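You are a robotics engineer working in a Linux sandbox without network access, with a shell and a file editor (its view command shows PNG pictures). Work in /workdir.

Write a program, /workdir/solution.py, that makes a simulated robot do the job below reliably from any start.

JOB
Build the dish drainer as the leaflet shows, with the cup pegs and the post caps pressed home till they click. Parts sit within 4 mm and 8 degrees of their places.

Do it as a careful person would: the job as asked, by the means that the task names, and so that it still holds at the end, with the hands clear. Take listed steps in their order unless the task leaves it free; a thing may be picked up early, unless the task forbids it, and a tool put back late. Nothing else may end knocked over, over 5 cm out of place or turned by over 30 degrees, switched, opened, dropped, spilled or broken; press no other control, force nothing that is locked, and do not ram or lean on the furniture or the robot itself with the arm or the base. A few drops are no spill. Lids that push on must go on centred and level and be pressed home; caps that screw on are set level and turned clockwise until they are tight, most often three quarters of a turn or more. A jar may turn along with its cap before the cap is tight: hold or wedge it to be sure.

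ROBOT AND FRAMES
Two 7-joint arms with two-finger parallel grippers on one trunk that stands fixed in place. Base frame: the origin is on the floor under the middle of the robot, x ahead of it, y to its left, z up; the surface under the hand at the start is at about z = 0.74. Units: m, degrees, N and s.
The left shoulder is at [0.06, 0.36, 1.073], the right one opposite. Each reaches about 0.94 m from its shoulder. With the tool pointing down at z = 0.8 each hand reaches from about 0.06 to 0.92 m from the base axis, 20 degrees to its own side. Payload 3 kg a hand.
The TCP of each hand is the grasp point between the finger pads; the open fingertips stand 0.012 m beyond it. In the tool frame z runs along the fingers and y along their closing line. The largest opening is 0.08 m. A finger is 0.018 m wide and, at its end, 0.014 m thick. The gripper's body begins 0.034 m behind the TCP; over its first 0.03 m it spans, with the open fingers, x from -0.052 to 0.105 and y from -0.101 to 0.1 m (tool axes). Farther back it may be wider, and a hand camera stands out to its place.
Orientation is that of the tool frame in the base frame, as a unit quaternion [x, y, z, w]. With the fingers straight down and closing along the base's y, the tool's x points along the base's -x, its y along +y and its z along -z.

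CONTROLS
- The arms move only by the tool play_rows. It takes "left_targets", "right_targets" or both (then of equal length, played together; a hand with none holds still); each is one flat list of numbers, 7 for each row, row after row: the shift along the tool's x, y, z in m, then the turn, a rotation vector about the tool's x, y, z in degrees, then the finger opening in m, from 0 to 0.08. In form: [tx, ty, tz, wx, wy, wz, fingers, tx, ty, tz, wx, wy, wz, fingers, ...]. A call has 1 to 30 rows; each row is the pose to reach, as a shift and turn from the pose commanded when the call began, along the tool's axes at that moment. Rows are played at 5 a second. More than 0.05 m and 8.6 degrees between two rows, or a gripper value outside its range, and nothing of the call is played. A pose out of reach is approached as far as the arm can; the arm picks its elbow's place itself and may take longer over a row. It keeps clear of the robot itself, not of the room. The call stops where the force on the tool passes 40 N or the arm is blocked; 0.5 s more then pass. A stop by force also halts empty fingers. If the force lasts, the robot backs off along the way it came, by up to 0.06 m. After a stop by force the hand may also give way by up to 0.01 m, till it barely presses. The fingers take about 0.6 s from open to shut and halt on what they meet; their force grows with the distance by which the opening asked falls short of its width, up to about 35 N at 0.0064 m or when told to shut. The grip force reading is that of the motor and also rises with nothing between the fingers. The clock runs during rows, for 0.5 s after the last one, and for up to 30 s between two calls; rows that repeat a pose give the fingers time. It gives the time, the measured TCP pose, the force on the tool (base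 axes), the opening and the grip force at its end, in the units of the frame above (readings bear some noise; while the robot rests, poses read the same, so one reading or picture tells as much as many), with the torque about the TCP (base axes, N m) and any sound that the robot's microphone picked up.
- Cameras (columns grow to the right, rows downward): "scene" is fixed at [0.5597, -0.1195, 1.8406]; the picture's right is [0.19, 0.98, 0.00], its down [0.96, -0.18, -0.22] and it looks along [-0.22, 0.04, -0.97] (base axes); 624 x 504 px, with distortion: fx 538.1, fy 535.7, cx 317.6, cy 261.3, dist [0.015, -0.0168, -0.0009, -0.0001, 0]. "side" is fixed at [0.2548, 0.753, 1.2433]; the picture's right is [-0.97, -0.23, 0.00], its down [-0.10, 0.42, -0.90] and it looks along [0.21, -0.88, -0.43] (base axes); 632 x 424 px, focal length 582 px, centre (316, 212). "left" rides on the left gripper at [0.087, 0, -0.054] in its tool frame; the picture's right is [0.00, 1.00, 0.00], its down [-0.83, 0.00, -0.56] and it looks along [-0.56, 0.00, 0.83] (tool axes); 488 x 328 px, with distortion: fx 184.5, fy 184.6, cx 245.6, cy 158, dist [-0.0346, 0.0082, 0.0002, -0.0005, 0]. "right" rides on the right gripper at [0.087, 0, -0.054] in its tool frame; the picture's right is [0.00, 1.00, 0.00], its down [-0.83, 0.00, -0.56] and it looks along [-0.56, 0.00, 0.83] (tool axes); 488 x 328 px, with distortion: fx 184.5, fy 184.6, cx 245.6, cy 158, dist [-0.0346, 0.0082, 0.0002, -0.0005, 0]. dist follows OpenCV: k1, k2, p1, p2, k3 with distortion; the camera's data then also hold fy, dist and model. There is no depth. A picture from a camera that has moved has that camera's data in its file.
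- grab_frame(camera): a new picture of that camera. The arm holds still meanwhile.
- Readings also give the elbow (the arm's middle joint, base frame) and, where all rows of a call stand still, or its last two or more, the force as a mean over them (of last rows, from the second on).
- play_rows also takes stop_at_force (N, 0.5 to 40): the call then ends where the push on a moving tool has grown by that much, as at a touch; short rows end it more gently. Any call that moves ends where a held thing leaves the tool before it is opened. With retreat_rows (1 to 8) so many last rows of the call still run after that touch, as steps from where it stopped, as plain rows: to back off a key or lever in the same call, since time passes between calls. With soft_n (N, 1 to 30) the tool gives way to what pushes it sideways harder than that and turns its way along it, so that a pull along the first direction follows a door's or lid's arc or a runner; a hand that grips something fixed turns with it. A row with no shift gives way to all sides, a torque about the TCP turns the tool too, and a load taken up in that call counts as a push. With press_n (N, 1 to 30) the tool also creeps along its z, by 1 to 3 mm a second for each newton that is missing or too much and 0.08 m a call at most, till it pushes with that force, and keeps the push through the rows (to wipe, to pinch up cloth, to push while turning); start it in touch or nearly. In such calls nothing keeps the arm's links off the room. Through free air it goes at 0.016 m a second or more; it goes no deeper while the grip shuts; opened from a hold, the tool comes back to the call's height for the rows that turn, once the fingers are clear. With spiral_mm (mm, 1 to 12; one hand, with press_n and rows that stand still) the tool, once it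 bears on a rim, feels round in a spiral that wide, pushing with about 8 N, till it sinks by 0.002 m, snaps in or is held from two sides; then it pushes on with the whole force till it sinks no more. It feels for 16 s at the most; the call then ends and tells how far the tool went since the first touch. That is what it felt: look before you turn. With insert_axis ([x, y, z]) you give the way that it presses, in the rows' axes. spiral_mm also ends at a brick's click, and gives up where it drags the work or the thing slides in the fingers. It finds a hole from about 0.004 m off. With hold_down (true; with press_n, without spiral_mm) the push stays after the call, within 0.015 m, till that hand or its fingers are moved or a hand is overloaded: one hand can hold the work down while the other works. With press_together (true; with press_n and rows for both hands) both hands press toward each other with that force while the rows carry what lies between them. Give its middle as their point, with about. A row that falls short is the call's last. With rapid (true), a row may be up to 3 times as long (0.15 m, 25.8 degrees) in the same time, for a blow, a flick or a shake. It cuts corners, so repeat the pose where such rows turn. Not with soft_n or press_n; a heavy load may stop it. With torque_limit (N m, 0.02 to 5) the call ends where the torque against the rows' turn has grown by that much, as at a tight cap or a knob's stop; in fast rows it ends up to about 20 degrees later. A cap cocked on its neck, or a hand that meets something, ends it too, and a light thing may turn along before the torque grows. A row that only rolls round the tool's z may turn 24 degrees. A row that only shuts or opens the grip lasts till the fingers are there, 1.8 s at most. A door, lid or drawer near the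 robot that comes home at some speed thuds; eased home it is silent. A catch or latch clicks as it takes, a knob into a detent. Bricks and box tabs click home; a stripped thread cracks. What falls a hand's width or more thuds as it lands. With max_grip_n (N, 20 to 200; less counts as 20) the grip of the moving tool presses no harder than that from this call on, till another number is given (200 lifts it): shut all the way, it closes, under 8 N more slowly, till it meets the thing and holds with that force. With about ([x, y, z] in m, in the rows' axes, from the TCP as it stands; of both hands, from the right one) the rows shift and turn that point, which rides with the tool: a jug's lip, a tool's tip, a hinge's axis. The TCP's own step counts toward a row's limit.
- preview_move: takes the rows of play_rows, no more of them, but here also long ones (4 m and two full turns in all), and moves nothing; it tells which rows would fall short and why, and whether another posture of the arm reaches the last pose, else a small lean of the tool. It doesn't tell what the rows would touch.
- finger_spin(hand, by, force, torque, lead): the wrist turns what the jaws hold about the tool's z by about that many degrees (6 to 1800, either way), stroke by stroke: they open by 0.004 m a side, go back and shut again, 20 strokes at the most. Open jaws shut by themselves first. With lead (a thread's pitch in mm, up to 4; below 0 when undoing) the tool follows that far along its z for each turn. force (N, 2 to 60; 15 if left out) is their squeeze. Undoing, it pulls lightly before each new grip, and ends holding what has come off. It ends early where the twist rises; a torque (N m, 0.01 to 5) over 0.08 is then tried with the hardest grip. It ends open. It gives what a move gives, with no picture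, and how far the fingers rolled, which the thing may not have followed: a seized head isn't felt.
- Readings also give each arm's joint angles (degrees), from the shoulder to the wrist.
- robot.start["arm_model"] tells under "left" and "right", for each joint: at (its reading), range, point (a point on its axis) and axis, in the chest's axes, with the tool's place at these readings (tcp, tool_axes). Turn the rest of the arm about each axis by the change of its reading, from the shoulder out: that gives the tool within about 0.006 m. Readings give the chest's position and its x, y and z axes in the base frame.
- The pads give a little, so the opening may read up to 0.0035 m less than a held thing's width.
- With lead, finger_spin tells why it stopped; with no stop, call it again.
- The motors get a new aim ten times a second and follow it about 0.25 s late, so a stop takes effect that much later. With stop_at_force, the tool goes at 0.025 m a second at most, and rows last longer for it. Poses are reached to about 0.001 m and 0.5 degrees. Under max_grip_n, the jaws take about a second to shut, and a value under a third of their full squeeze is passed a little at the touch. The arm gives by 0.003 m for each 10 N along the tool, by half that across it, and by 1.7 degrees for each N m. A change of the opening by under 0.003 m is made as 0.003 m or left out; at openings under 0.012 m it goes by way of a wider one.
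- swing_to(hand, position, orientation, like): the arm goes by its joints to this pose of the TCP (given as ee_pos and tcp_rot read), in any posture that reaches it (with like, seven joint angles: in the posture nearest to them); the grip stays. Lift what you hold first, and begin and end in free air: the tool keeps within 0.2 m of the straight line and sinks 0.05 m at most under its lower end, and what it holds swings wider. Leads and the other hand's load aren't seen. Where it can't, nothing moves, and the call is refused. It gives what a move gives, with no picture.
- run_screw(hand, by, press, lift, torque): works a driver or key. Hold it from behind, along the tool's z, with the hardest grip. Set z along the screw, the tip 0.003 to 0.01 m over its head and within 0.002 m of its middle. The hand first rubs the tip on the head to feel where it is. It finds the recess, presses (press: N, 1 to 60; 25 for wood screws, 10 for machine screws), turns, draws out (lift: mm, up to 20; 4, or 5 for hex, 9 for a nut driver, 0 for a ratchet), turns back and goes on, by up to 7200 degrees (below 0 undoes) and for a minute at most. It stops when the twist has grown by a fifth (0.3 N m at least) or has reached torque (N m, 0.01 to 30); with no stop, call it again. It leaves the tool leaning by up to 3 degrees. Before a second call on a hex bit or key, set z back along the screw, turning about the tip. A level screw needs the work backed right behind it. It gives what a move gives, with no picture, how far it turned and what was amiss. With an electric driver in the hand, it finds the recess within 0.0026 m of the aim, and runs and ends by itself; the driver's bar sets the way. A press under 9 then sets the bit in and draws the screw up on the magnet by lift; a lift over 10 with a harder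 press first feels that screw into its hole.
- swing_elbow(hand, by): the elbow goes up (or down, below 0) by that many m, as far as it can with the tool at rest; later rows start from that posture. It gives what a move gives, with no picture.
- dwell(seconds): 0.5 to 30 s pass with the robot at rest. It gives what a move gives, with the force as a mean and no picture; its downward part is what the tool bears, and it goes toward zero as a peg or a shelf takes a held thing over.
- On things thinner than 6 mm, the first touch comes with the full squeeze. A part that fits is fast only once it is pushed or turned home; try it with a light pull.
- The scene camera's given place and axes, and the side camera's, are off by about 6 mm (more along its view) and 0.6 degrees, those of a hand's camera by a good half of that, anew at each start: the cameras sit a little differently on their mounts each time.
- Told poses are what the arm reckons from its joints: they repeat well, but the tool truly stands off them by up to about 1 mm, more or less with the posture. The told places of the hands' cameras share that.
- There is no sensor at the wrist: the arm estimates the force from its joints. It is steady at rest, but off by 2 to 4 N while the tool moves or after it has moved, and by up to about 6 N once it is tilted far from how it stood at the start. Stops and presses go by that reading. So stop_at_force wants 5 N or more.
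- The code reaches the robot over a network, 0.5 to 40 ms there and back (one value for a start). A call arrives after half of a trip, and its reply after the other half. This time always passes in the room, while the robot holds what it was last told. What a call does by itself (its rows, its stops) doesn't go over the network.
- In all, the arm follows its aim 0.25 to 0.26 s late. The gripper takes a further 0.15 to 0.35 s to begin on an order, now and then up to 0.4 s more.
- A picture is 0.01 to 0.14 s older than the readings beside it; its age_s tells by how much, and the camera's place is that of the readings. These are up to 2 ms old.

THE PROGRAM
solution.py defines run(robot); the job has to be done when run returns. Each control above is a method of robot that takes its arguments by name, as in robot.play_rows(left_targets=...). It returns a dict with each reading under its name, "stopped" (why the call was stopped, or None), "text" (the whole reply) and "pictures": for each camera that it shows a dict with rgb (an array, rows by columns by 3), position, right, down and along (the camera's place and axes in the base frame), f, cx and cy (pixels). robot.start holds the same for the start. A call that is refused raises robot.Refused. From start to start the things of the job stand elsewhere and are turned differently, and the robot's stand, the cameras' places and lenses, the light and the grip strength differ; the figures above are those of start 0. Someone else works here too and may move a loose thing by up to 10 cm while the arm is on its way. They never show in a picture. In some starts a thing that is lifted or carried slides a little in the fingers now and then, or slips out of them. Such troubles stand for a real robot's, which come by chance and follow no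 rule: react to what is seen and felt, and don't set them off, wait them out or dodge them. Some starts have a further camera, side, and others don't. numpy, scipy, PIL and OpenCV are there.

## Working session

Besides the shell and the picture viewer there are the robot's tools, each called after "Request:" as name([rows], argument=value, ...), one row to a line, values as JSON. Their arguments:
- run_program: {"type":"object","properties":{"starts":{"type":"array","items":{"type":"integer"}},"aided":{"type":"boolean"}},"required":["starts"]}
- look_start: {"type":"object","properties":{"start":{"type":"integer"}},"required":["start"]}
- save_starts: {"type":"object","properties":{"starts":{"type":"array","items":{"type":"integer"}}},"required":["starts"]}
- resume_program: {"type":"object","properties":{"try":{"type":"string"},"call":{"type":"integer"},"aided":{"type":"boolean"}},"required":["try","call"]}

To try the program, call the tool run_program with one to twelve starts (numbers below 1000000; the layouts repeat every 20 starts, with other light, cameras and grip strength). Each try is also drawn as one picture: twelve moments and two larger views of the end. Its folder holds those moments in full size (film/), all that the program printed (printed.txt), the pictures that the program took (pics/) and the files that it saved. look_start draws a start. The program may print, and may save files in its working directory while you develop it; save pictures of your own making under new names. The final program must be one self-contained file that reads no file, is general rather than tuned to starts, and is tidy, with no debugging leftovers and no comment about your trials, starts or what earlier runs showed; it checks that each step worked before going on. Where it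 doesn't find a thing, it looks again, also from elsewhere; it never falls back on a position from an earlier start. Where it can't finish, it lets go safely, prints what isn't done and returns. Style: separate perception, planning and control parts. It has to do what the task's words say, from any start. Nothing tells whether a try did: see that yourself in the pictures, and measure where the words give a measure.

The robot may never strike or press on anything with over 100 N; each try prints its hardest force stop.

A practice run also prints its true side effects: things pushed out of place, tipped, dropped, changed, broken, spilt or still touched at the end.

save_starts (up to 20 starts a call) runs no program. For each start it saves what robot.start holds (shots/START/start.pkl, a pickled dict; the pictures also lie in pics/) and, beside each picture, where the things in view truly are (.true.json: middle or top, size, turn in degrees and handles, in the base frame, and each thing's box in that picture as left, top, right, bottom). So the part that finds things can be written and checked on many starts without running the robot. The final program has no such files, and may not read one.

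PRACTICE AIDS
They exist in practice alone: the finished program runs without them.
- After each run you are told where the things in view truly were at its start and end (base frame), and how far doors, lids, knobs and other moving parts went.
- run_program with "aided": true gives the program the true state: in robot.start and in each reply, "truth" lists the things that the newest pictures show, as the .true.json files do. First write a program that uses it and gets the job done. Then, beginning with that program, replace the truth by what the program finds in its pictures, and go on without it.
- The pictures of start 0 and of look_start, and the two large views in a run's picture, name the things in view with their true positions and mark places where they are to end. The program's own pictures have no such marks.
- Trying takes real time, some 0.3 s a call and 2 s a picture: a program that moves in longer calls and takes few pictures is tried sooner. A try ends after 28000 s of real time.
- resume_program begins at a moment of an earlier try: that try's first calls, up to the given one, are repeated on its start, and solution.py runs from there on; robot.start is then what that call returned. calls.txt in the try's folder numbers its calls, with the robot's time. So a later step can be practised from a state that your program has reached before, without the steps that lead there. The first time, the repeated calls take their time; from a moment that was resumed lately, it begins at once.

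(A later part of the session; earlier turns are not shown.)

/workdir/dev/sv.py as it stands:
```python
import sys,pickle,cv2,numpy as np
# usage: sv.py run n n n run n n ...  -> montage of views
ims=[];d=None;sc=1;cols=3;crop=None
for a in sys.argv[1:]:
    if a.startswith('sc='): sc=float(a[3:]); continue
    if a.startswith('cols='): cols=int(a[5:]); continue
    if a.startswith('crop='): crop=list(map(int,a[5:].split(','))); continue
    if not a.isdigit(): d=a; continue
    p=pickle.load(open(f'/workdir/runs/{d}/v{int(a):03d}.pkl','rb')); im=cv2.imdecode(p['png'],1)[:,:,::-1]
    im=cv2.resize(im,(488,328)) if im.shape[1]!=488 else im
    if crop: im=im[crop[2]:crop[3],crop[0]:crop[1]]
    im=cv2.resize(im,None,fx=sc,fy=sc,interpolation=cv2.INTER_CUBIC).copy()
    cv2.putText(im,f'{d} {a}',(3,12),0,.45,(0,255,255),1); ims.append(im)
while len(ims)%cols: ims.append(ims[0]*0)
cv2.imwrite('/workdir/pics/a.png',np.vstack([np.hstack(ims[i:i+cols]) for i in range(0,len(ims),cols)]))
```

Request:
run_program(starts=[200,201,202,203,204,205], aided=true)

```text
start 200: the program ran to its end; ended at 4750 s after 1742 calls; force stops 0; side effects: none; picture: runs/040_start200/film.png
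truly, at the start (base frame, m): drainer base middle [0.497, -0.105, 0.755], turned -91.0 degrees; plate hoop middle [0.516, -0.351, 0.791], turned -90.0 degrees; corner post middle [0.536, 0.269, 0.809], turned -90.0 degrees; plate hoop middle [0.516, -0.397, 0.791], turned -90.0 degrees; corner post middle [0.536, 0.223, 0.809], turned -90.0 degrees; plate hoop middle [0.516, -0.443, 0.791], turned -90.0 degrees; corner post middle [0.536, 0.177, 0.809], turned -90.0 degrees; plate hoop middle [0.516, -0.489, 0.791], turned -90.0 degrees; corner post middle [0.536, 0.131, 0.809], turned -90.0 degrees; cutlery pot middle [0.367, -0.387, 0.79], turned -129.0 degrees; side rail middle [0.293, -0.209, 0.747], turned -87.0 degrees; cutlery pot middle [0.418, -0.504, 0.79], turned 91.0 degrees; side rail middle [0.338, -0.111, 0.747], turned -91.0 degrees; cup peg middle [0.466, 0.269, 0.792], turned -90.0 degrees; post cap middle [0.371, 0.18, 0.749], turned -102.0 degrees; cup peg middle [0.466, 0.223, 0.792], turned -90.0 degrees
truly, at the end (base frame, m): drainer base middle [0.498, -0.105, 0.755], turned -91.0 degrees; plate hoop middle [0.501, 0.038, 0.797], turned -91.0 degrees; corner post middle [0.419, 0.062, 0.816], turned -105.0 degrees; plate hoop middle [0.5, 0.004, 0.797], turned -91.0 degrees; corner post middle [0.412, -0.268, 0.816], turned -151.0 degrees; plate hoop middle [0.498, -0.066, 0.797], turned 89.0 degrees; corner post middle [0.583, 0.059, 0.816], turned -136.0 degrees; plate hoop middle [0.324, 0.052, 0.745], turned -91.0 degrees; corner post middle [0.576, -0.271, 0.816], turned -151.0 degrees; cutlery pot middle [0.529, -0.231, 0.8], turned -115.0 degrees; side rail middle [0.416, -0.103, 0.862], turned -91.0 degrees; cutlery pot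 middle [0.461, -0.23, 0.8], turned -165.0 degrees; side rail middle [0.58, -0.107, 0.862], turned -91.0 degrees; cup peg middle [0.46, -0.108, 0.799], turned -106.0 degrees; post cap middle [0.583, 0.059, 0.878], turned -54.0 degrees; cup peg middle [0.458, -0.166, 0.799], turned -82.0 degrees

start 201: the program ran to its end; ended at 2264 s after 815 calls; force stops 0; side effects: none; picture: runs/040_start201/film.png
truly, at the start (base frame, m): drainer base middle [0.498, -0.256, 0.755], turned -96.0 degrees; plate hoop middle [0.516, -0.501, 0.791], turned -90.0 degrees; corner post middle [0.536, 0.119, 0.809], turned -90.0 degrees; plate hoop middle [0.516, -0.547, 0.791], turned -90.0 degrees; corner post middle [0.536, 0.073, 0.809], turned -90.0 degrees; plate hoop middle [0.516, -0.593, 0.791], turned -90.0 degrees; corner post middle [0.536, 0.027, 0.809], turned -90.0 degrees; plate hoop middle [0.516, -0.639, 0.791], turned -90.0 degrees; corner post middle [0.536, -0.019, 0.809], turned -90.0 degrees; cutlery pot middle [0.402, -0.552, 0.79], turned -57.0 degrees; side rail middle [0.301, -0.244, 0.747], turned -85.0 degrees; cutlery pot middle [0.314, -0.611, 0.79], turned 3.0 degrees; side rail middle [0.353, -0.26, 0.747], turned -90.0 degrees; cup peg middle [0.466, 0.119, 0.792], turned -90.0 degrees; post cap middle [0.357, 0.069, 0.749], turned 150.0 degrees; cup peg middle [0.466, 0.073, 0.792], turned -90.0 degrees
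truly, at the end (base frame, m): drainer base middle [0.498, -0.256, 0.755], turned -96.0 degrees; plate hoop middle [0.509, -0.151, 0.797], turned -96.0 degrees; corner post middle [0.536, 0.119, 0.809], turned -90.0 degrees; plate hoop middle [0.505, -0.185, 0.797], turned -96.0 degrees; corner post middle [0.536, 0.073, 0.809], turned -90.0 degrees; plate hoop middle [0.502, -0.219, 0.797], turned -96.0 degrees; corner post middle [0.536, 0.027, 0.809], turned -90.0 degrees; plate hoop middle [0.512, -0.117, 0.797], turned -96.0 degrees; corner post middle [0.385, -0.284, 0.748], turned -5.0 degrees; cutlery pot middle [0.52, -0.385, 0.8], turned -33.0 degrees; side rail middle [0.296, -0.244, 0.747], turned -87.0 degrees; cutlery pot middle [0.452, -0.378, 0.8], turned -65.0 degrees; side rail middle [0.334, -0.197, 0.747], turned -92.0 degrees; cup peg middle [0.46, -0.256, 0.799], turned 73.0 degrees; post cap middle [0.357, 0.069, 0.749], turned 150.0 degrees; cup peg middle [0.455, -0.314, 0.799], turned -2.0 degrees
Gave up: hopeless.
Not fitted: 4 x corner post.
Not fitted: 2 x side rail.
Not fitted: 4 x post cap.

start 202: the program ran to its end; ended at 955 s after 407 calls; force stops 0; side effects: none; picture: runs/040_start202/film.png
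truly, at the start (base frame, m): drainer base middle [0.5, -0.155, 0.755], turned -85.0 degrees; plate hoop middle [0.516, -0.401, 0.791], turned -90.0 degrees; corner post middle [0.536, 0.219, 0.809], turned -90.0 degrees; plate hoop middle [0.516, -0.447, 0.791], turned -90.0 degrees; corner post middle [0.536, 0.173, 0.809], turned -90.0 degrees; plate hoop middle [0.516, -0.493, 0.791], turned -90.0 degrees; corner post middle [0.536, 0.127, 0.809], turned -90.0 degrees; plate hoop middle [0.516, -0.539, 0.791], turned -90.0 degrees; corner post middle [0.536, 0.081, 0.809], turned -90.0 degrees; cutlery pot middle [0.379, -0.404, 0.79], turned 0.0 degrees; side rail middle [0.29, -0.201, 0.747], turned -95.0 degrees; cutlery pot middle [0.648, -0.465, 0.79], turned 160.0 degrees; side rail middle [0.355, -0.139, 0.747], turned -89.0 degrees; cup peg middle [0.466, 0.219, 0.792], turned -90.0 degrees; post cap middle [0.369, 0.093, 0.749], turned -127.0 degrees; cup peg middle [0.466, 0.173, 0.792], turned -90.0 degrees
truly, at the end (base frame, m): drainer base middle [0.5, -0.155, 0.755], turned -85.0 degrees; plate hoop middle [0.487, -0.013, 0.797], turned -85.0 degrees; corner post middle [0.536, 0.219, 0.809], turned -90.0 degrees; plate hoop middle [0.49, -0.047, 0.797], turned -85.0 degrees; corner post middle [0.536, 0.173, 0.809], turned -90.0 degrees; plate hoop middle [0.493, -0.083, 0.797], turned -85.0 degrees; corner post middle [0.536, 0.127, 0.809], turned -90.0 degrees; plate hoop middle [0.496, -0.117, 0.797], turned 95.0 degrees; corner post middle [0.536, 0.081, 0.809], turned -90.0 degrees; cutlery pot middle [0.379, -0.404, 0.79], turned 0.0 degrees; side rail middle [0.29, -0.201, 0.747], turned -95.0 degrees; cutlery pot middle [0.648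, -0.465, 0.79], turned 160.0 degrees; side rail middle [0.343, -0.072, 0.747], turned -86.0 degrees; cup peg middle [0.466, 0.219, 0.792], turned -90.0 degrees; post cap middle [0.369, 0.093, 0.749], turned -127.0 degrees; cup peg middle [0.466, 0.173, 0.792], turned -90.0 degrees
Gave up: hopeless.
Not fitted: 3 x cup peg.
Not fitted: 2 x cutlery pot.
Not fitted: 4 x corner post.
Not fitted: 2 x side rail.
Not fitted: 4 x post cap.

start 203: the program ran to its end; ended at 2881 s after 1182 calls; force stops 0; side effects: none; picture: runs/040_start203/film.png
truly, at the start (base frame, m): drainer base middle [0.535, -0.078, 0.755], turned -92.0 degrees; plate hoop middle [0.566, -0.301, 0.791], turned -90.0 degrees; corner post middle [0.586, 0.319, 0.809], turned -90.0 degrees; plate hoop middle [0.566, -0.347, 0.791], turned -90.0 degrees; corner post middle [0.586, 0.273, 0.809], turned -90.0 degrees; plate hoop middle [0.566, -0.393, 0.791], turned -90.0 degrees; corner post middle [0.586, 0.227, 0.809], turned -90.0 degrees; plate hoop middle [0.566, -0.439, 0.791], turned -90.0 degrees; corner post middle [0.586, 0.181, 0.809], turned -90.0 degrees; cutlery pot middle [0.418, -0.371, 0.79], turned -70.0 degrees; side rail middle [0.331, -0.141, 0.747], turned -89.0 degrees; cutlery pot middle [0.408, -0.451, 0.79], turned -4.0 degrees; side rail middle [0.39, -0.053, 0.747], turned -94.0 degrees; cup peg middle [0.516, 0.319, 0.792], turned -90.0 degrees; post cap middle [0.441, 0.169, 0.749], turned 51.0 degrees; cup peg middle [0.516, 0.273, 0.792], turned -90.0 degrees
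truly, at the end (base frame, m): drainer base middle [0.535, -0.077, 0.755], turned -92.0 degrees; plate hoop middle [0.54, 0.063, 0.797], turned -92.0 degrees; corner post middle [0.459, 0.09, 0.816], turned -107.0 degrees; plate hoop middle [0.539, 0.031, 0.797], turned -92.0 degrees; corner post middle [0.447, -0.239, 0.816], turned -33.0 degrees; plate hoop middle [0.538, -0.006, 0.797], turned -92.0 degrees; corner post middle [0.623, 0.084, 0.816], turned -32.0 degrees; plate hoop middle [0.537, -0.04, 0.797], turned -92.0 degrees; corner post middle [0.611, -0.245, 0.816], turned -151.0 degrees; cutlery pot middle [0.497, -0.203, 0.8], turned 61.0 degrees; side rail middle [0.617, -0.08, 0.862], turned -92.0 degrees; cutlery pot middle [0.565, -0.205, 0.8], turned 164.0 degrees; side rail middle [0.453, -0.074, 0.862], turned -92.0 degrees; cup peg middle [0.497, -0.08, 0.799], turned -107.0 degrees; post cap middle [0.447, -0.239, 0.878], turned 34.0 degrees; cup peg middle [0.495, -0.138, 0.799], turned 73.0 degrees

start 204: the program ran to its end; ended at 2309 s after 999 calls; force stops 0; side effects: none; picture: runs/040_start204/film.png
truly, at the start (base frame, m): drainer base middle [0.514, -0.183, 0.755], turned -91.0 degrees; plate hoop middle [0.516, -0.401, 0.791], turned -90.0 degrees; corner post middle [0.536, 0.219, 0.809], turned -90.0 degrees; plate hoop middle [0.516, -0.447, 0.791], turned -90.0 degrees; corner post middle [0.536, 0.173, 0.809], turned -90.0 degrees; plate hoop middle [0.516, -0.493, 0.791], turned -90.0 degrees; corner post middle [0.536, 0.127, 0.809], turned -90.0 degrees; plate hoop middle [0.516, -0.539, 0.791], turned -90.0 degrees; corner post middle [0.536, 0.081, 0.809], turned -90.0 degrees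; cutlery pot middle [0.353, -0.404, 0.79], turned 86.0 degrees; side rail middle [0.295, -0.224, 0.747], turned -91.0 degrees; cutlery pot middle [0.32, -0.498, 0.79], turned 68.0 degrees; side rail middle [0.341, -0.115, 0.747], turned -89.0 degrees; cup peg middle [0.466, 0.219, 0.792], turned -90.0 degrees; post cap middle [0.409, 0.106, 0.749], turned -18.0 degrees; cup peg middle [0.466, 0.173, 0.792], turned -90.0 degrees
truly, at the end (base frame, m): drainer base middle [0.514, -0.183, 0.755], turned -91.0 degrees; plate hoop middle [0.516, -0.043, 0.797], turned -91.0 degrees; corner post middle [0.434, -0.017, 0.816], turned -106.0 degrees; plate hoop middle [0.515, -0.077, 0.797], turned -91.0 degrees; corner post middle [0.429, -0.347, 0.816], turned -150.0 degrees; plate hoop middle [0.515, -0.108, 0.797], turned -91.0 degrees; corner post middle [0.598, -0.019, 0.816], turned -135.0 degrees; plate hoop middle [0.514, -0.145, 0.797], turned -91.0 degrees; corner post middle [0.594, -0.349, 0.816], turned -151.0 degrees; cutlery pot middle [0.546, -0.31, 0.8], turned 115.0 degrees; side rail middle [0.432, -0.182, 0.862], turned -91.0 degrees; cutlery pot middle [0.478, -0.309, 0.8], turned 65.0 degrees; side rail middle [0.595, -0.185, 0.862], turned -91.0 degrees; cup peg middle [0.476, -0.187, 0.799], turned -81.0 degrees; post cap middle [0.594, -0.349, 0.878], turned -134.0 degrees; cup peg middle [0.475, -0.244, 0.799], turned 11.0 degrees

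start 205: the program ran to its end; ended at 2402 s after 946 calls; force stops 2, the hardest at 40 N; side effects: none; picture: runs/040_start205/film.png
truly, at the start (base frame, m): drainer base middle [0.495, -0.157, 0.755], turned -89.0 degrees; plate hoop middle [0.516, -0.401, 0.791], turned -90.0 degrees; corner post middle [0.536, 0.219, 0.809], turned -90.0 degrees; plate hoop middle [0.516, -0.447, 0.791], turned -90.0 degrees; corner post middle [0.536, 0.173, 0.809], turned -90.0 degrees; plate hoop middle [0.516, -0.493, 0.791], turned -90.0 degrees; corner post middle [0.536, 0.127, 0.809], turned -90.0 degrees; plate hoop middle [0.516, -0.539, 0.791], turned -90.0 degrees; corner post middle [0.536, 0.081, 0.809], turned -90.0 degrees; cutlery pot middle [0.301, -0.445, 0.79], turned 20.0 degrees; side rail middle [0.299, -0.054, 0.747], turned -86.0 degrees; cutlery pot middle [0.315, -0.531, 0.79], turned 174.0 degrees; side rail middle [0.358, -0.129, 0.747], turned -88.0 degrees; cup peg middle [0.466, 0.219, 0.792], turned -90.0 degrees; post cap middle [0.392, 0.255, 0.749], turned 79.0 degrees; cup peg middle [0.466, 0.173, 0.792], turned -90.0 degrees
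truly, at the end (base frame, m): drainer base middle [0.495, -0.157, 0.755], turned -89.0 degrees; plate hoop middle [0.494, -0.018, 0.797], turned -89.0 degrees; corner post middle [0.411, 0.007, 0.816], turned -102.0 degrees; plate hoop middle [0.494, -0.051, 0.797], turned -89.0 degrees; corner post middle [0.414, -0.323, 0.816], turned -149.0 degrees; plate hoop middle [0.494, -0.086, 0.797], turned -90.0 degrees; corner post middle [0.575, 0.009, 0.816], turned -134.0 degrees; plate hoop middle [0.494, -0.119, 0.797], turned -89.0 degrees; corner post middle [0.578, -0.321, 0.816], turned -149.0 degrees; cutlery pot middle [0.462, -0.284, 0.8], turned 7.0 degrees; side rail middle [0.577, -0.156, 0.862], turned -89.0 degrees; cutlery pot middle [0.529, -0.283, 0.8], turned -148.0 degrees; side rail middle [0.413, -0.159, 0.862], turned -90.0 degrees; cup peg middle [0.457, -0.162, 0.799], turned -104.0 degrees; post cap middle [0.414, -0.323, 0.878], turned 134.0 degrees; cup peg middle [0.458, -0.22, 0.799], turned -105.0 degrees
```

```bash
cd /workdir; for s in 200 201 202; do echo == $s; grep -E "INJECT|SLIP|TROUBLE|FOUND|RESCUE|HOPELESS|NUDGE|LAY|ASIDE|INSTALL" runs/040_start$s/log.txt | cut -c1-150 | awk '{ if ($2=="INSTALL") print $1,$2,$3,$4,$5,$6; else print }' | head -110; done
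```

```text
== 200
015 INSTALL plate hoop 0 right
023 INSTALL plate hoop 1 right
031 INSTALL plate hoop 2 right
039 INSTALL plate hoop 3 right
053 TROUBLE a plate hoop has gone astray
083 FOUND plate hoop [0.5 -0.06 0.78] 61 true [-0.12 -0.08 3.63] 56
083 RESCUE plate hoop 3 right 4.5 True skew 0 [] [-42 0 14] [88.5 -13.7 -0] 0.02
087 INSTALL plate hoop 3 left
090 TROUBLE the hand did not get to its place
090 LAY plate hoop (0.2817 0.0290 0.7555 -91.0) [89 20 -0] 95
101 FOUND plate hoop [0.33 0.12 0.75] 84 true [0.33 0.27 2.3] 83
101 RESCUE plate hoop 3 left 3.1 True skew 0 [] [-41.9 7.73 16.1] [-97.1 9.07 -0] 0.02
104 TROUBLE a plate hoop has gone astray
114 FOUND plate hoop [0.33 0.12 0.75] 84 true [0.36 0.17 2.31] 83
114 RESCUE plate hoop 3 left 7.4 False skew 0 [] [-0 0 87.5] [-7 -0.44 0] 0.027
117 TROUBLE a plate hoop has gone astray
127 FOUND plate hoop [0.33 0.12 0.75] 84 true [0.25 0.36 2.26] 83
127 RESCUE plate hoop 3 right 7.7 False skew 0 [] [0 0 87.5] [-7.05 -0.93 0] 0.027
130 TROUBLE a plate hoop has gone astray
140 FOUND plate hoop [0.33 0.12 0.75] 84 true [0.42 0.27 2.36] 83
140 RESCUE plate hoop 3 right 8.5 False skew 0 [] [-41.9 7.73 16.1] [82.9 -8.98 -0] 0.02
143 TROUBLE a plate hoop has gone astray
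153 FOUND plate hoop [0.33 0.12 0.75] 84 true [0.46 0.27 2.29] 83
153 RESCUE plate hoop 3 left 8.2 False skew 0 [] [0 0 87.5] [-6.92 14.3 -0] 0.027
156 TROUBLE a plate hoop has gone astray
166 FOUND plate hoop [0.33 0.12 0.75] 84 true [0.45 0.22 2.29] 83
166 RESCUE plate hoop 3 right 8.9 False skew 0 [] [0.78 2.88 87.8] [-6.9 14.5 -0] 0.027
169 TROUBLE a plate hoop has gone astray
179 FOUND plate hoop [0.33 0.12 0.75] 84 true [0.24 0.27 2.36] 83
179 RESCUE plate hoop 3 right 9.1 False skew 0 [] [0 0 87.5] [173 0.58 0] 0.027
182 TROUBLE a plate hoop has gone astray
192 FOUND plate hoop [0.33 0.12 0.75] 84 true [0.18 0.42 2.48] 83
192 RESCUE plate hoop 3 left 9.2 False skew 0 [] [-0 0 87.5] [-187 0.69 0] 0.027
195 TROUBLE a plate hoop has gone astray
205 FOUND plate hoop [0.33 0.12 0.75] 84 true [0.4 0.32 2.31] 83
205 RESCUE plate hoop 3 right 9.6 False skew 0 [] [-2.46 9.07 86.1] [-4.99 -15 -15.2] 0.027
208 TROUBLE a plate hoop has gone astray
218 FOUND plate hoop [0.33 0.12 0.75] 84 true [0.14 0.42 2.51] 83
218 RESCUE plate hoop 3 left 9.6 False skew 0 [] [-2.07 7.69 88.3] [-6.99 -15.5 -0] 0.027
221 TROUBLE a plate hoop has gone astray
231 FOUND plate hoop [0.33 0.12 0.75] 84 true [0.17 -0.39 2.53] 83
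231 RESCUE plate hoop 3 left 10.4 False skew 0 [] [-2.46 9.07 86.1] [-5 -15.1 -15.2] 0.027
234 TROUBLE a plate hoop has gone astray
244 FOUND plate hoop [0.33 0.12 0.75] 84 true [0.13 -0.53 2.35] 83
244 RESCUE plate hoop 3 right 11.3 False skew 0 [] [-2.46 9.07 86.1] [175 15.4 15.2] 0.027
247 TROUBLE a plate hoop has gone astray
257 FOUND plate hoop [0.33 0.12 0.75] 83 true [0.19 -0.56 2.39] 83
257 RESCUE plate hoop 3 right 10.2 False skew 0 [] [-2.46 9.12 88.5] [-6.91 -15.5 0] 0.027
260 TROUBLE a plate hoop has gone astray
270 FOUND plate hoop [0.33 0.12 0.75] 84 true [0.34 0.22 2.31] 83
270 RESCUE plate hoop 3 right 11.4 False skew 0 [] [-4.75 8.18 88.4] [173 30.3 0] 0.027
273 TROUBLE a plate hoop has gone astray
283 FOUND plate hoop [0.33 0.12 0.75] 84 true [0.41 0.02 2.19] 83
283 RESCUE plate hoop 3 left 11.6 False skew 0 [] [0 9.39 86] [-7.01 -0.64 -15] 0.027
286 TROUBLE a plate hoop has gone astray
296 FOUND plate hoop [0.33 0.12 0.75] 84 true [0.28 -0.02 2.22] 83
296 RESCUE plate hoop 3 left 4.6 True skew 0 [] [-42 8 14] [-96.9 -5.84 0] 0.02
299 TROUBLE a plate hoop has gone astray
309 FOUND plate hoop [0.33 0.12 0.75] 84 true [0.45 0.09 2.33] 83
309 RESCUE plate hoop 3 right 11.7 False skew 0 [] [-0 9.38 86] [-6.75 -0.56 -15] 0.027
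312 TROUBLE a plate hoop has gone astray
322 FOUND plate hoop [0.33 0.12 0.75] 84 true [0.2 0 2.54] 83
322 RESCUE plate hoop 3 left 10.5 False skew 0 [] [-42 8.23 18.8] [-97 23.9 -0] 0.02
325 TROUBLE a plate hoop has gone astray
335 FOUND plate hoop [0.33 0.12 0.75] 84 true [0.23 -0.01 2.35] 83
335 RESCUE plate hoop 3 left 12.3 False skew 0 [] [-2.46 9.07 86.1] [-185 15.1 15.2] 0.027
338 TROUBLE a plate hoop has gone astray
348 FOUND plate hoop [0.33 0.12 0.75] 84 true [0.31 -0.11 2.39] 83
348 RESCUE plate hoop 3 left 12.3 False skew 0 [] [-4.75 8.18 88.4] [-187 30.4 0] 0.027
351 TROUBLE a plate hoop has gone astray
361 FOUND plate hoop [0.33 0.12 0.75] 84 true [0.04 0.16 2.2] 83
361 RESCUE plate hoop 3 left 12.5 True skew 0 [post cap] [-42 5.8 43.5] [-96.9 8.93 -0] 0.02
361 ASIDE post cap 0 right (0.2951 0.1312 0.7400 0.0) (0.3351 0.1312 0.7400 0.0) [0.5 t65 o37] [0.0 t20 o37]
362 TROUBLE a post cap has gone astray
372 FOUND post cap [0.31 0.16 0.75] 0 true [-85.7 -54.4 0] 0
372 RESCUE plate hoop 3 left 2.5 True skew 0 [] [-42 5.8 43.5] [-96.9 8.93 -0] 0.02
376 TROUBLE a plate hoop could not be handed over
376 LAY plate hoop (0.3203 0.2221 0.7544 178.9) [-1.14 10 -0] 85
387 FOUND plate hoop [0.32 0.26 0.75] 89 true [-0.32 0.37 2.29] 88
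387 RESCUE plate hoop 3 left 2.2 True skew 0 [] [-42 7.73 44.1] [-0.99 13.6 -0] 0.02
391 TROUBLE a plate hoop could not be handed over
391 LAY plate hoop (0.3203 0.2028 0.7544 178.7) [-1.3 10 -0] 85
402 FOUND plate hoop [0.32 0.24 0.75] 89 true [0.2 -0.23 2.38] 88
402 RESCUE plate hoop 3 left 2.3 True skew 0 [] [42 7.73 44.1] [-0.85 14.1 0] 0.02
406 TROUBLE a plate hoop could not be handed over
406 LAY plate hoop (0.3203 0.1255 0.7568 -1.3) [-181 10 -0] 85
417 FOUND plate hoop [0.32 0.17 0.75] 89 true [-0.07 -0.23 2.1] 88
417 RESCUE plate hoop 3 right 3.1 True skew 0 [] [42 -6 42] [179 -1.03 0] 0.02
421 INSTALL plate hoop 3 left
430 INSTALL cup peg 0 left
437 INSTALL cup peg 1 left
444 INSTALL cup peg 2 left
447 SLIP cup peg (0.4594 -0.1655 0.8849 164.3)
447 TROUBLE a cup peg has gone astray
457 FOUND cup peg [0.38 -0.17 0.76] 106 true [1.55 -0.73 1.49] 104
457 RESCUE cup peg 2 right 3.4 True skew 0 [] [-9.18 0.04 27.5] [129 1 -0] 0.027000000000000003
461 SLIP cup peg (0.3822 -0.1015 0.9140 -90.4)
461 TROUBLE a cup peg has gone astray
471 FOUND cup peg [0.36 -0.13 0.75] 94 true [-0.82 0.33 2.16] 92
471 RESCUE cup peg 2 left 13.8 False skew 0 [] [-9.18 -2.46 3] [-85.5 -3.86 -15] 0.018000000000000002
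475 LAY cup peg (0.2817 0.0097 0.7592 88.9) [-91.1 -0 -0] 90
486 FOUND cup peg [0.28 0.06 0.76] 91 true [0.06 -0.56 2.14] 90
486 RESCUE cup peg 2 right 0.9 True skew 0 [] [0 0 38] [88.9 0.74 -0] 0.027000000000000003
490 INSTALL cup peg 2 left
498 INSTALL cup peg 3 left
505 INSTALL cutlery pot 0 right
513 INSTALL cutlery pot 1 right
516 INJECT (0.3799 -0.4120 0.9251 116.0)
516 TROUBLE a cutlery pot has gone astray
556 FOUND cutlery pot [0.4 -0.33 0.78] 79 true [-1.24 2.04 0.72] 80
== 201
015 ASIDE side rail 0 left (0.3515 -0.2618 0.7400 -0.1) (0.3465 -0.2018 0.7400 -0.1) [0.8 t180 o33] [0.8 t180 o33]
020 INSTALL plate hoop 0 right
028 INSTALL plate hoop 1 right
036 INSTALL plate hoop 2 right
044 INSTALL plate hoop 3 right
052 INSTALL cup peg 0 right
059 INSTALL cup peg 1 right
062 INJECT (0.4156 -0.2703 0.8703 163.7)
062 TROUBLE a cup peg has gone astray
072 FOUND cup peg [0.46 -0.28 0.76] 93 true [-10.3 -355 -33.6] 0
072 RESCUE cup peg 1 left 10.7 False skew 0 [] [-7.73 -0.03 0.93] [-11.9 -12.4 0] 0.022
076 LAY cup peg (0.3010 0.0676 0.7628 84.6) [-95.4 -10 0] 95
087 FOUND cup peg [0.3 0.02 0.75] 93 true [-164 -51.6 -42.7] 0
087 RESCUE cup peg 1 left 2.0 True skew 0 [] [-6 0 38] [-96.2 2.92 0] 0.027000000000000003
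091 INSTALL cup peg 1 right
099 INSTALL cup peg 2 right
102 INJECT (0.4539 0.0496 0.8722 -179.6)
102 TROUBLE a cup peg has gone astray
112 FOUND cup peg [0.39 0 0.75] 93 true [0.44 -0.33 1.01] 92
112 RESCUE cup peg 2 left 1.8 True skew 0 [] [-6 0 38] [-80.1 3.25 0] 0.027000000000000003
116 INSTALL cup peg 2 right
124 INSTALL cup peg 3 left
127 INJECT (0.3841 -0.0781 0.8656 163.9)
127 TROUBLE a cup peg has gone astray
137 FOUND cup peg [0.39 -0.15 0.75] 94 true [-2 -1.28 2.27] 92
137 NUDGE cup peg right (0.3854 -0.1793 0.7672 -148.4) [31.6 -0 -0] [-1.99 3.24 0] True
139 TROUBLE a cup peg has gone astray
149 FOUND cup peg [0.38 -0.14 0.75] 94 true [-1.33 -1.22 1.73] 92
149 NUDGE cup peg left (0.3781 -0.1745 0.7669 168.5) [-11.5 -0 -0] [-1.27 1.92 0] True
151 TROUBLE a cup peg has gone astray
161 FOUND cup peg [0.38 -0.14 0.75] 94 true [-1.47 -1.35 1.66] 92
161 RESCUE cup peg 3 right 24.6 False skew 0 [post cap] [-5.66 0 -2.66] [79.3 41.4 0] 0.015
161 ASIDE post cap 0 right (0.3755 -0.0219 0.7400 0.0) (0.3955 -0.0019 0.7400 0.0) [0.0 t15 o37] [0.0 t15 o37]
165 RESCUE cup peg 3 right 14.6 False skew 0 [] [-5.66 0 -2.66] [79.3 41.4 0] 0.015
169 LAY cup peg (0.3010 0.0676 0.7590 -95.8) [84.2 40 0] 94
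180 FOUND cup peg [0.3 0.02 0.75] 93 true [0.36 1.14 2.01] 92
180 RESCUE cup peg 3 left 1.5 True skew 0 [] [-3 -0 38] [-95.6 3.16 0] 0.027000000000000003
184 INSTALL cup peg 3 right
192 INSTALL cutlery pot 0 right
196 INJECT (0.5185 -0.3869 0.8629 -170.6)
196 TROUBLE a cutlery pot has gone astray
206 FOUND cutlery pot [0.52 -0.39 0.8] 0 true [-1.58 -1.26 -0.3] 0
206 INSTALL cutlery pot 1 right
209 INJECT (0.3676 -0.4343 0.8880 161.4)
209 TROUBLE a cutlery pot has gone astray
249 FOUND cutlery pot [0.3 -0.46 0.77] 88 true [-2.2 0.1 1.99] 90
249 RESCUE cutlery pot 1 right 8.2 False skew 0 [] [0 0 28] [27.6 2.33 15] 0.068
253 LAY cutlery pot (0.3010 0.0869 0.7671 39.4) [219 -0 -0] 90
274 FOUND cutlery pot [0.32 0.11 0.77] 92 true [-0.05 1.19 1.7] 90
274 RESCUE cutlery pot 1 right 0.5 True skew 0 [] [0 0 28] [40.7 1.97 -0] 0.068
278 INSTALL cutlery pot 1 left
287 INSTALL corner post 0 right
290 INJECT (0.3608 -0.2035 0.8921 -147.2)
290 TROUBLE a corner post has gone astray
300 FOUND corner post [0.38 -0.29 0.75] 91 true [-0.73 -2.07 0.52] 90
300 HOPELESS corner post [0.38 -0.29 0.75]
== 202
015 ASIDE side rail 0 left (0.3560 -0.1384 0.7400 1.6) (0.3460 -0.1384 0.7400 1.6) [0.8 t180 o33] [0.8 t180 o33]
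020 INSTALL plate hoop 0 right
028 INSTALL plate hoop 1 right
031 SLIP plate hoop (0.4940 -0.1025 0.8867 -175.9)
031 TROUBLE a plate hoop has gone astray
041 FOUND plate hoop [0.48 -0.1 0.76] 88 true [1.9 0.62 0.81] 88
041 RESCUE plate hoop 1 right 4.8 True skew 0 [] [-41.9 -9.5 14] [102 -1.83 -0] 0.02
045 INSTALL plate hoop 1 left
054 ASIDE side rail 0 left (0.3472 -0.1386 0.7400 1.8) (0.3422 -0.1386 0.7400 1.8) [0.8 t180 o33] [1.1 t180 o29]
059 INSTALL plate hoop 2 right
062 INJECT (0.5020 -0.2278 0.8845 -176.8)
062 TROUBLE a plate hoop has gone astray
072 FOUND plate hoop [0.55 -0.2 0.77] 91 true [1.92 1.13 1.28] 90
072 RESCUE plate hoop 2 right 1.2 True skew 0 [] [-42 -0 42] [73.1 1.03 0] 0.02
076 INSTALL plate hoop 2 left
085 INSTALL plate hoop 3 right
088 INJECT (0.5123 -0.4397 0.8775 -179.0)
088 TROUBLE a plate hoop has gone astray
098 FOUND plate hoop [0.51 -0.33 0.76] 111 true [2.15 0.33 0.95] 111
098 RESCUE plate hoop 3 right 2.6 True skew 0 [] [41.9 5.8 12.4] [-86.2 6.36 -0] 0.02
102 INSTALL plate hoop 3 left
111 INSTALL cup peg 0 right
118 INSTALL cup peg 1 left
121 INJECT (0.3480 -0.1335 0.8681 173.8)
121 TROUBLE a cup peg has gone astray
131 FOUND cup peg [0.38 -0.18 0.75] 93 true [-83.7 -353 -43.1] 0
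131 RESCUE cup peg 1 right 18.4 False skew 0 [side rail] [-8 -0 91] [75.8 -2.84 0] 0.023
131 ASIDE side rail 0 left (0.3436 -0.1390 0.7400 1.9) (0.3436 0.0210 0.7400 5.0) [2.4 t180 o33] [1.5 t180 o33]
135 SLIP side rail (0.3427 -0.0404 0.8445 93.6)
135 TROUBLE a side rail has gone astray
145 FOUND side rail [0.34 -0.07 0.75] 0 true [1.53 0.54 0] 0
145 HOPELESS cup peg [0.38 -0.18 0.75]
```

```bash
cd /workdir; L=runs/040_start200/log.txt; sed -n '/^039 INSTALL/,/^053 TROUBLE/p' $L | cut -c1-170 | grep -v elbow; echo ...; sed -n '/^087 INSTALL/,/^090 LAY/p' $L | cut -c1-190| grep -v elbow; echo ...; sed -n '/^101 RESCUE/,/^104 TROUBLE/p;/^114 RESCUE/,/^117 TROUBLE/p;/^372 RESCUE/,/^376 LAY/p;/^417 RESCUE/,/^430 INSTALL/p' $L | cut -c1-190| grep -v elbow; echo; sed -n '/^556 FOUND/,$p' $L | grep -E "INJECT|SLIP|TROUBLE|FOUND|RESCUE|HOPELESS|NUDGE|LAY|ASIDE|INSTALL" | cut -c1-110
```

```text
039 INSTALL plate hoop 3 right 6.9 (0.5162 -0.4875 0.7440 -179.7) lean 30 [1.2 t180 o27] [2.7 t0 o20]
040  high (0.5146 -0.4868 0.7454 0.3)|0.89,157 [0.23 0.49]
041  low (0.5157 -0.4866 0.7454 0.1)|0.83,144 (0.5143 -0.4863 0.7457 0.4)|0.88,300 [0.47 1.05]
041  grip 0.0119 [0.3 0.3 0.3]
042   route [0.52 -0.49 0.5 -0.07] [1.03 1 0.95 0.9 0.89 0.89 0.89 0.89 0.89]
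043    hold 0.0119 [0.01 0.18 0 1.7 -0 0] 0.89
043  base (0.4976 -0.1028 0.7405 -1.0)|0.93,1048
044    hold 0.0119 [0.03 0.16 -0 2.75 -0 0] 0.84
044  base (0.4975 -0.1028 0.7403 -1.0)|0.92,2073
044    ! right [] stopped in row 11 (right hand): F (0.4995 -0.0644 0.8579 177.3) [0.6 -0.1 -3.2]
044    push 0.8272 (0.4995 -0.0644 0.8579 177.3) [0.6 -0.1 -3.2]
044  seated 18.8 0 [0.89 0.31]
045    hold 0.0119 [-0.08 0.03 -0.02 3.46 0 0] 0.82
045  error [0.74 1.49 19.2 0.67 0.05 -0.2]
045   route [0.5 -0.06 0.5 -0.06] [0.9]
046    hold 0.0119 [0.03 0.17 -0.02 -3.7 -0 0] 0.81
046  base (0.4975 -0.1030 0.7403 -1.0)|0.93,1027
047    hold 0.0119 [-0 0.28 -0.04 -5.55 0 0] 0.79
047  base (0.4975 -0.1029 0.7402 -1.0)|0.91,2101
047    ! right [] stopped in row 10 (right hand): F (0.4985 -0.0661 0.8584 -178.4) [0.1 -0.2 0.5]
047    push 0.8271 (0.4985 -0.0661 0.8584 -178.4) [0.1 -0.2 0.5]
047    ! right [] stopped in row 10 (right hand): it sank and bears again, or is held from two sides (0.4987 -0.0695 0.8403 -178.1) [-0.2 -0.3 -3.3]
047    ! right [] stopped in row 3 (right hand): F (0.4986 -0.0694 0.8403 -178.0) [-1.2 0.9 -2.4]
047    push 0.8271 (0.4986 -0.0694 0.8403 -178.0) [-1.2 0.9 -2.4]
047  seated 1.2 0 [0.07 -3.71]
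048    hold 0.0119 [0.07 -0.01 0.03 -6.61 -0 0] 0.68
048  error [-0.68 -5.02 1.2 -0.61 0.73 -0.28]
048   route [0.5 -0.07 0.5 -0.06] [0.89]
049    hold 0.0119 [0.02 0.08 0.01 3.25 -0 0] 0.71
049  base (0.4975 -0.1028 0.7403 -1.0)|0.92,1040
050    hold 0.0119 [-0.01 -0.41 -0.08 8.24 -0 -0] 0.78
050  base (0.4975 -0.1028 0.7403 -1.0)|0.92,2055
050    ! right [] stopped in row 18 (right hand): F (0.4992 -0.0637 0.8383 174.5) [2 1.2 -1.3]
050    push 0.8271 (0.4992 -0.0637 0.8383 174.5) [2 1.2 -1.3]
050  seated -0.8 0 [0.62 0.01]
051    hold 0.0119 [-0.02 -0.4 -0.07 7.13 0 -0] 0.64
051  error [0.36 -1.23 -0.59 -1 0.17 0]
053  base (0.4974 -0.1027 0.7403 -1.0)|0.90,2270
053  check (0.5006 -0.0656 0.7502 -0.8)|0.30,250 [1.84 3.9 -0.35 -5.71 -0.85 0.16]
053 TROUBLE a plate hoop has gone astray
...
087 INSTALL plate hoop 3 left 6.9 (0.4017 0.0446 0.9354 -7.6) lean 20 [2.3 t0 o23] [2.6 t0 o20]
089  high (0.4046 0.0394 0.9272 -7.9)|0.73,157 [6.18 -0.1]
090  low (0.4067 0.0412 0.9274 -8.1)|0.55,132 (0.4023 0.0408 0.9228 -8.0)|0.64,288 [7.06 2.77]
090    ! left [] stopped in row 8 (left hand): F (0.4062 0.0298 1.0403 172.2) [-1.2 -0.9 0.2]
090  touch [1.2 0.25 31.2]
090 TROUBLE the hand did not get to its place
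090 LAY plate hoop (0.2817 0.0290 0.7555 -91.0) [89 20 -0] 95
...
101 RESCUE plate hoop 3 left 3.1 True skew 0 [] [-41.9 7.73 16.1] [-97.1 9.07 -0] 0.02
103  lying (0.3333 0.1697 0.7465 -7.1)|0.86,366 [0.17 -0.96 1.1] true [0.53 -0.8 2.31] 83
104  lying (0.3334 0.1701 0.7452 -7.1)|0.79,465 [0.04 0.44 -1.34] true [0.53 -0.23 2.32] 83
104    ! left [] stopped in row 5 (left hand): F (0.2903 0.1576 0.7710 83.2) [-1.8 -0.7 3.6]
104  touch [0.45 -2.75 16.5]
104 TROUBLE a plate hoop has gone astray
114 RESCUE plate hoop 3 left 7.4 False skew 0 [] [-0 0 87.5] [-7 -0.44 0] 0.027
116  lying (0.3333 0.1705 0.7448 -7.4)|0.81,366 [0.23 -0.01 -0.21] true [0.33 0.16 1.76] 83
117  lying (0.3332 0.1707 0.7453 -7.3)|0.82,530 [-0.14 0.18 0.47] true [0.28 0.33 2.19] 83
117    ! left [] stopped in row 7 (left hand): F (0.3221 0.0844 0.7652 173.0) [-0.9 -0.1 1.2]
117  touch [-0.06 0.05 10.8]
117 TROUBLE a plate hoop has gone astray
372 RESCUE plate hoop 3 left 2.5 True skew 0 [] [-42 5.8 43.5] [-96.9 8.93 -0] 0.02
374  lying (0.3355 0.1677 0.7477 -6.5)|0.85,363 [-0.13 -0.82 2.45] true [0.22 -0.86 2.78] 83
375  lying (0.3357 0.1678 0.7476 -6.8)|0.76,493 [0.19 0.1 -0.03] true [0.14 -0.72 2.97] 83
375  grip 0.0048 [-2.4 -1.1 0.3]
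376   route [0.29 0.13 0.38 0.08] [0.82 0.88 0.92]
376   route [0.38 0.08 0.36 -0.05] [0.95 0.9 0.9 0.92 0.92 0.95]
376 OFFER left [29 2 15 151 136 54 -161]
376 TROUBLE a plate hoop could not be handed over
376 LAY plate hoop (0.3203 0.2221 0.7544 178.9) [-1.14 10 -0] 85
417 RESCUE plate hoop 3 right 3.1 True skew 0 [] [42 -6 42] [179 -1.03 0] 0.02
417    raised left 0.044 [-18 -18 -26 135 -8 62 -38] [-0.31 0.98 2.89 344 115 -229]
419  lying (0.3646 0.1677 0.7456 89.0)|0.89,366 [-1.36 0.92 -0.62] true [-1.44 0.51 0.85] 88
420  lying (0.3652 0.1679 0.7446 89.0)|0.81,494 [0.68 0.23 -1.67] true [-0.74 0.75 0.97] 88
420    ! right [] stopped in row 8 (right hand): F (0.3243 0.2110 0.7525 -1.2) [0.5 -0.5 -0.5]
420  touch [0.15 0.26 1.06]
420  grip 0.0045 [-0.2 -0.2 -1.4]
421   route [0.32 0.21 0.38 -0.08] [0.81 0.84 0.82 0.84 0.85 0.88 0.92]
421   route [0.38 -0.08 0.36 0.05] [0.95 0.9 0.85 0.85 0.87 0.9 0.95]
421 OFFER right [46 8 -6 154 139 77 -167]
421 INSTALL plate hoop 3 left 2.6 (0.3200 0.0647 0.9079 -10.5) lean 0 [0.1 t0 o27] [2.6 t0 o20]
423  high (0.3248 0.0648 0.9109 -10.5)|0.74,230 [0.75 -1.76]
424  low (0.3235 0.0652 0.9109 -10.5)|0.73,130 (0.3208 0.0657 0.9107 -10.6)|0.79,367 [0.82 -0.4]
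424  grip 0.0116 [-1.7 -1.3 0.7]
425   route [0.32 0.06 0.5 -0.07] [1.07 1.02 0.97 0.96 0.96]
426    hold 0.0116 [0 0.52 0 0.24 -0 -0] 0.69
426  base (0.4972 -0.1042 0.7411 -1.0)|0.93,966
427    hold 0.0116 [0.02 0.45 -0.01 0.32 -0 -0] 0.81
427  base (0.4972 -0.1042 0.7413 -1.0)|0.92,1776
427    ! left [] stopped in row 18 (left hand): F (0.4981 -0.0674 0.8370 178.9) [-1.6 -0.2 0.3]
427    push 0.8234 (0.4981 -0.0674 0.8370 178.9) [-1.6 -0.2 0.3]
427  seated 1.6 0 [-0.18 -0.73]
428    hold 0.0116 [0 0.53 0.01 1.11 -0 -0] 0.69
428  error [0.56 0.27 1.51 0.67 -0.38 -0.15]
430  base (0.4972 -0.1045 0.7412 -1.0)|0.85,2040
430  check (0.4982 -0.0657 0.7514 -1.0)|0.91,270 [0.35 0.68 0.2 0.06 0.08 0.02]
430 INSTALL cup peg 0 left 1.4 (0.4655 0.1328 0.7440 0.1) lean 0 [1.4 t0 o23] [0.0 t345 o27]

556 FOUND cutlery pot [0.4 -0.33 0.78] 79 true [-1.24 2.04 0.72] 80
556 RESCUE cutlery pot 1 right 1.3 True skew 0 [] [0 -0 40] [76.5 -10.6 0] 0.068
560 INSTALL cutlery pot 1 left 0.8 (0.3602 0.0499 0.9118 79.5) lean 0 [0.8 t195 o68] [0.0 t345 o68]
569 INSTALL corner post 0 right 1.8 (0.5355 0.1330 0.7440 0.1) lean -10 [0.8 t60 o30] [0.0 t0 o30]
577 INSTALL corner post 1 right 1.8 (0.5354 0.1790 0.7440 0.1) lean -10 [0.8 t60 o30] [0.0 t15 o30]
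585 INSTALL corner post 2 right 1.8 (0.5353 0.2250 0.7440 0.1) lean -10 [0.8 t60 o30] [0.1 t0 o30]
593 INSTALL corner post 3 left 0.1 (0.5352 0.2710 0.7440 0.1) lean 0 [0.0 t0 o30] [0.0 t345 o30]
601 INSTALL side rail 0 left 2.1 (0.3374 -0.1118 0.7402 -0.7) lean 0 [1.2 t180 o33] [0.9 t180 o33]
612 INSTALL side rail 1 right 4.0 (0.2919 -0.2082 0.7400 2.9) lean 20 [1.2 t0 o33] [0.9 t0 o33]
623 INSTALL post cap 0 right 1.1 (0.3103 0.1624 0.7400 -139.9) lean 0 [0.0 t160 o37] [0.7 t70 o37]
630 INSTALL post cap 1 left 0.9 (0.3699 0.1805 0.7400 0.0) lean 0 [0.0 t350 o37] [0.7 t285 o37]
631 TROUBLE a post cap has gone astray
641 FOUND post cap [0.41 0.26 0.75] 0 true [0.1 -0.12 0] 0
641 INSTALL post cap 1 right 0.9 (0.4111 0.2559 0.7400 139.9) lean 0 [0.0 t240 o37] [0.6 t70 o37]
648 INSTALL post cap 2 left 2.2 (0.4196 0.1868 0.7400 0.0) lean 0 [1.3 t0 o37] [0.6 t285 o37]
655 INSTALL post cap 3 left 2.4 (0.3899 0.1321 0.7401 0.0) lean -10 [0.7 t290 o37] [0.6 t290 o37]
```

```bash
cd /workdir; python3 dev/sv.py sc=1 cols=3 040_start200 47 52 53 102 103 104 375 376 420 425 428 430
```

```text
(no output)
```

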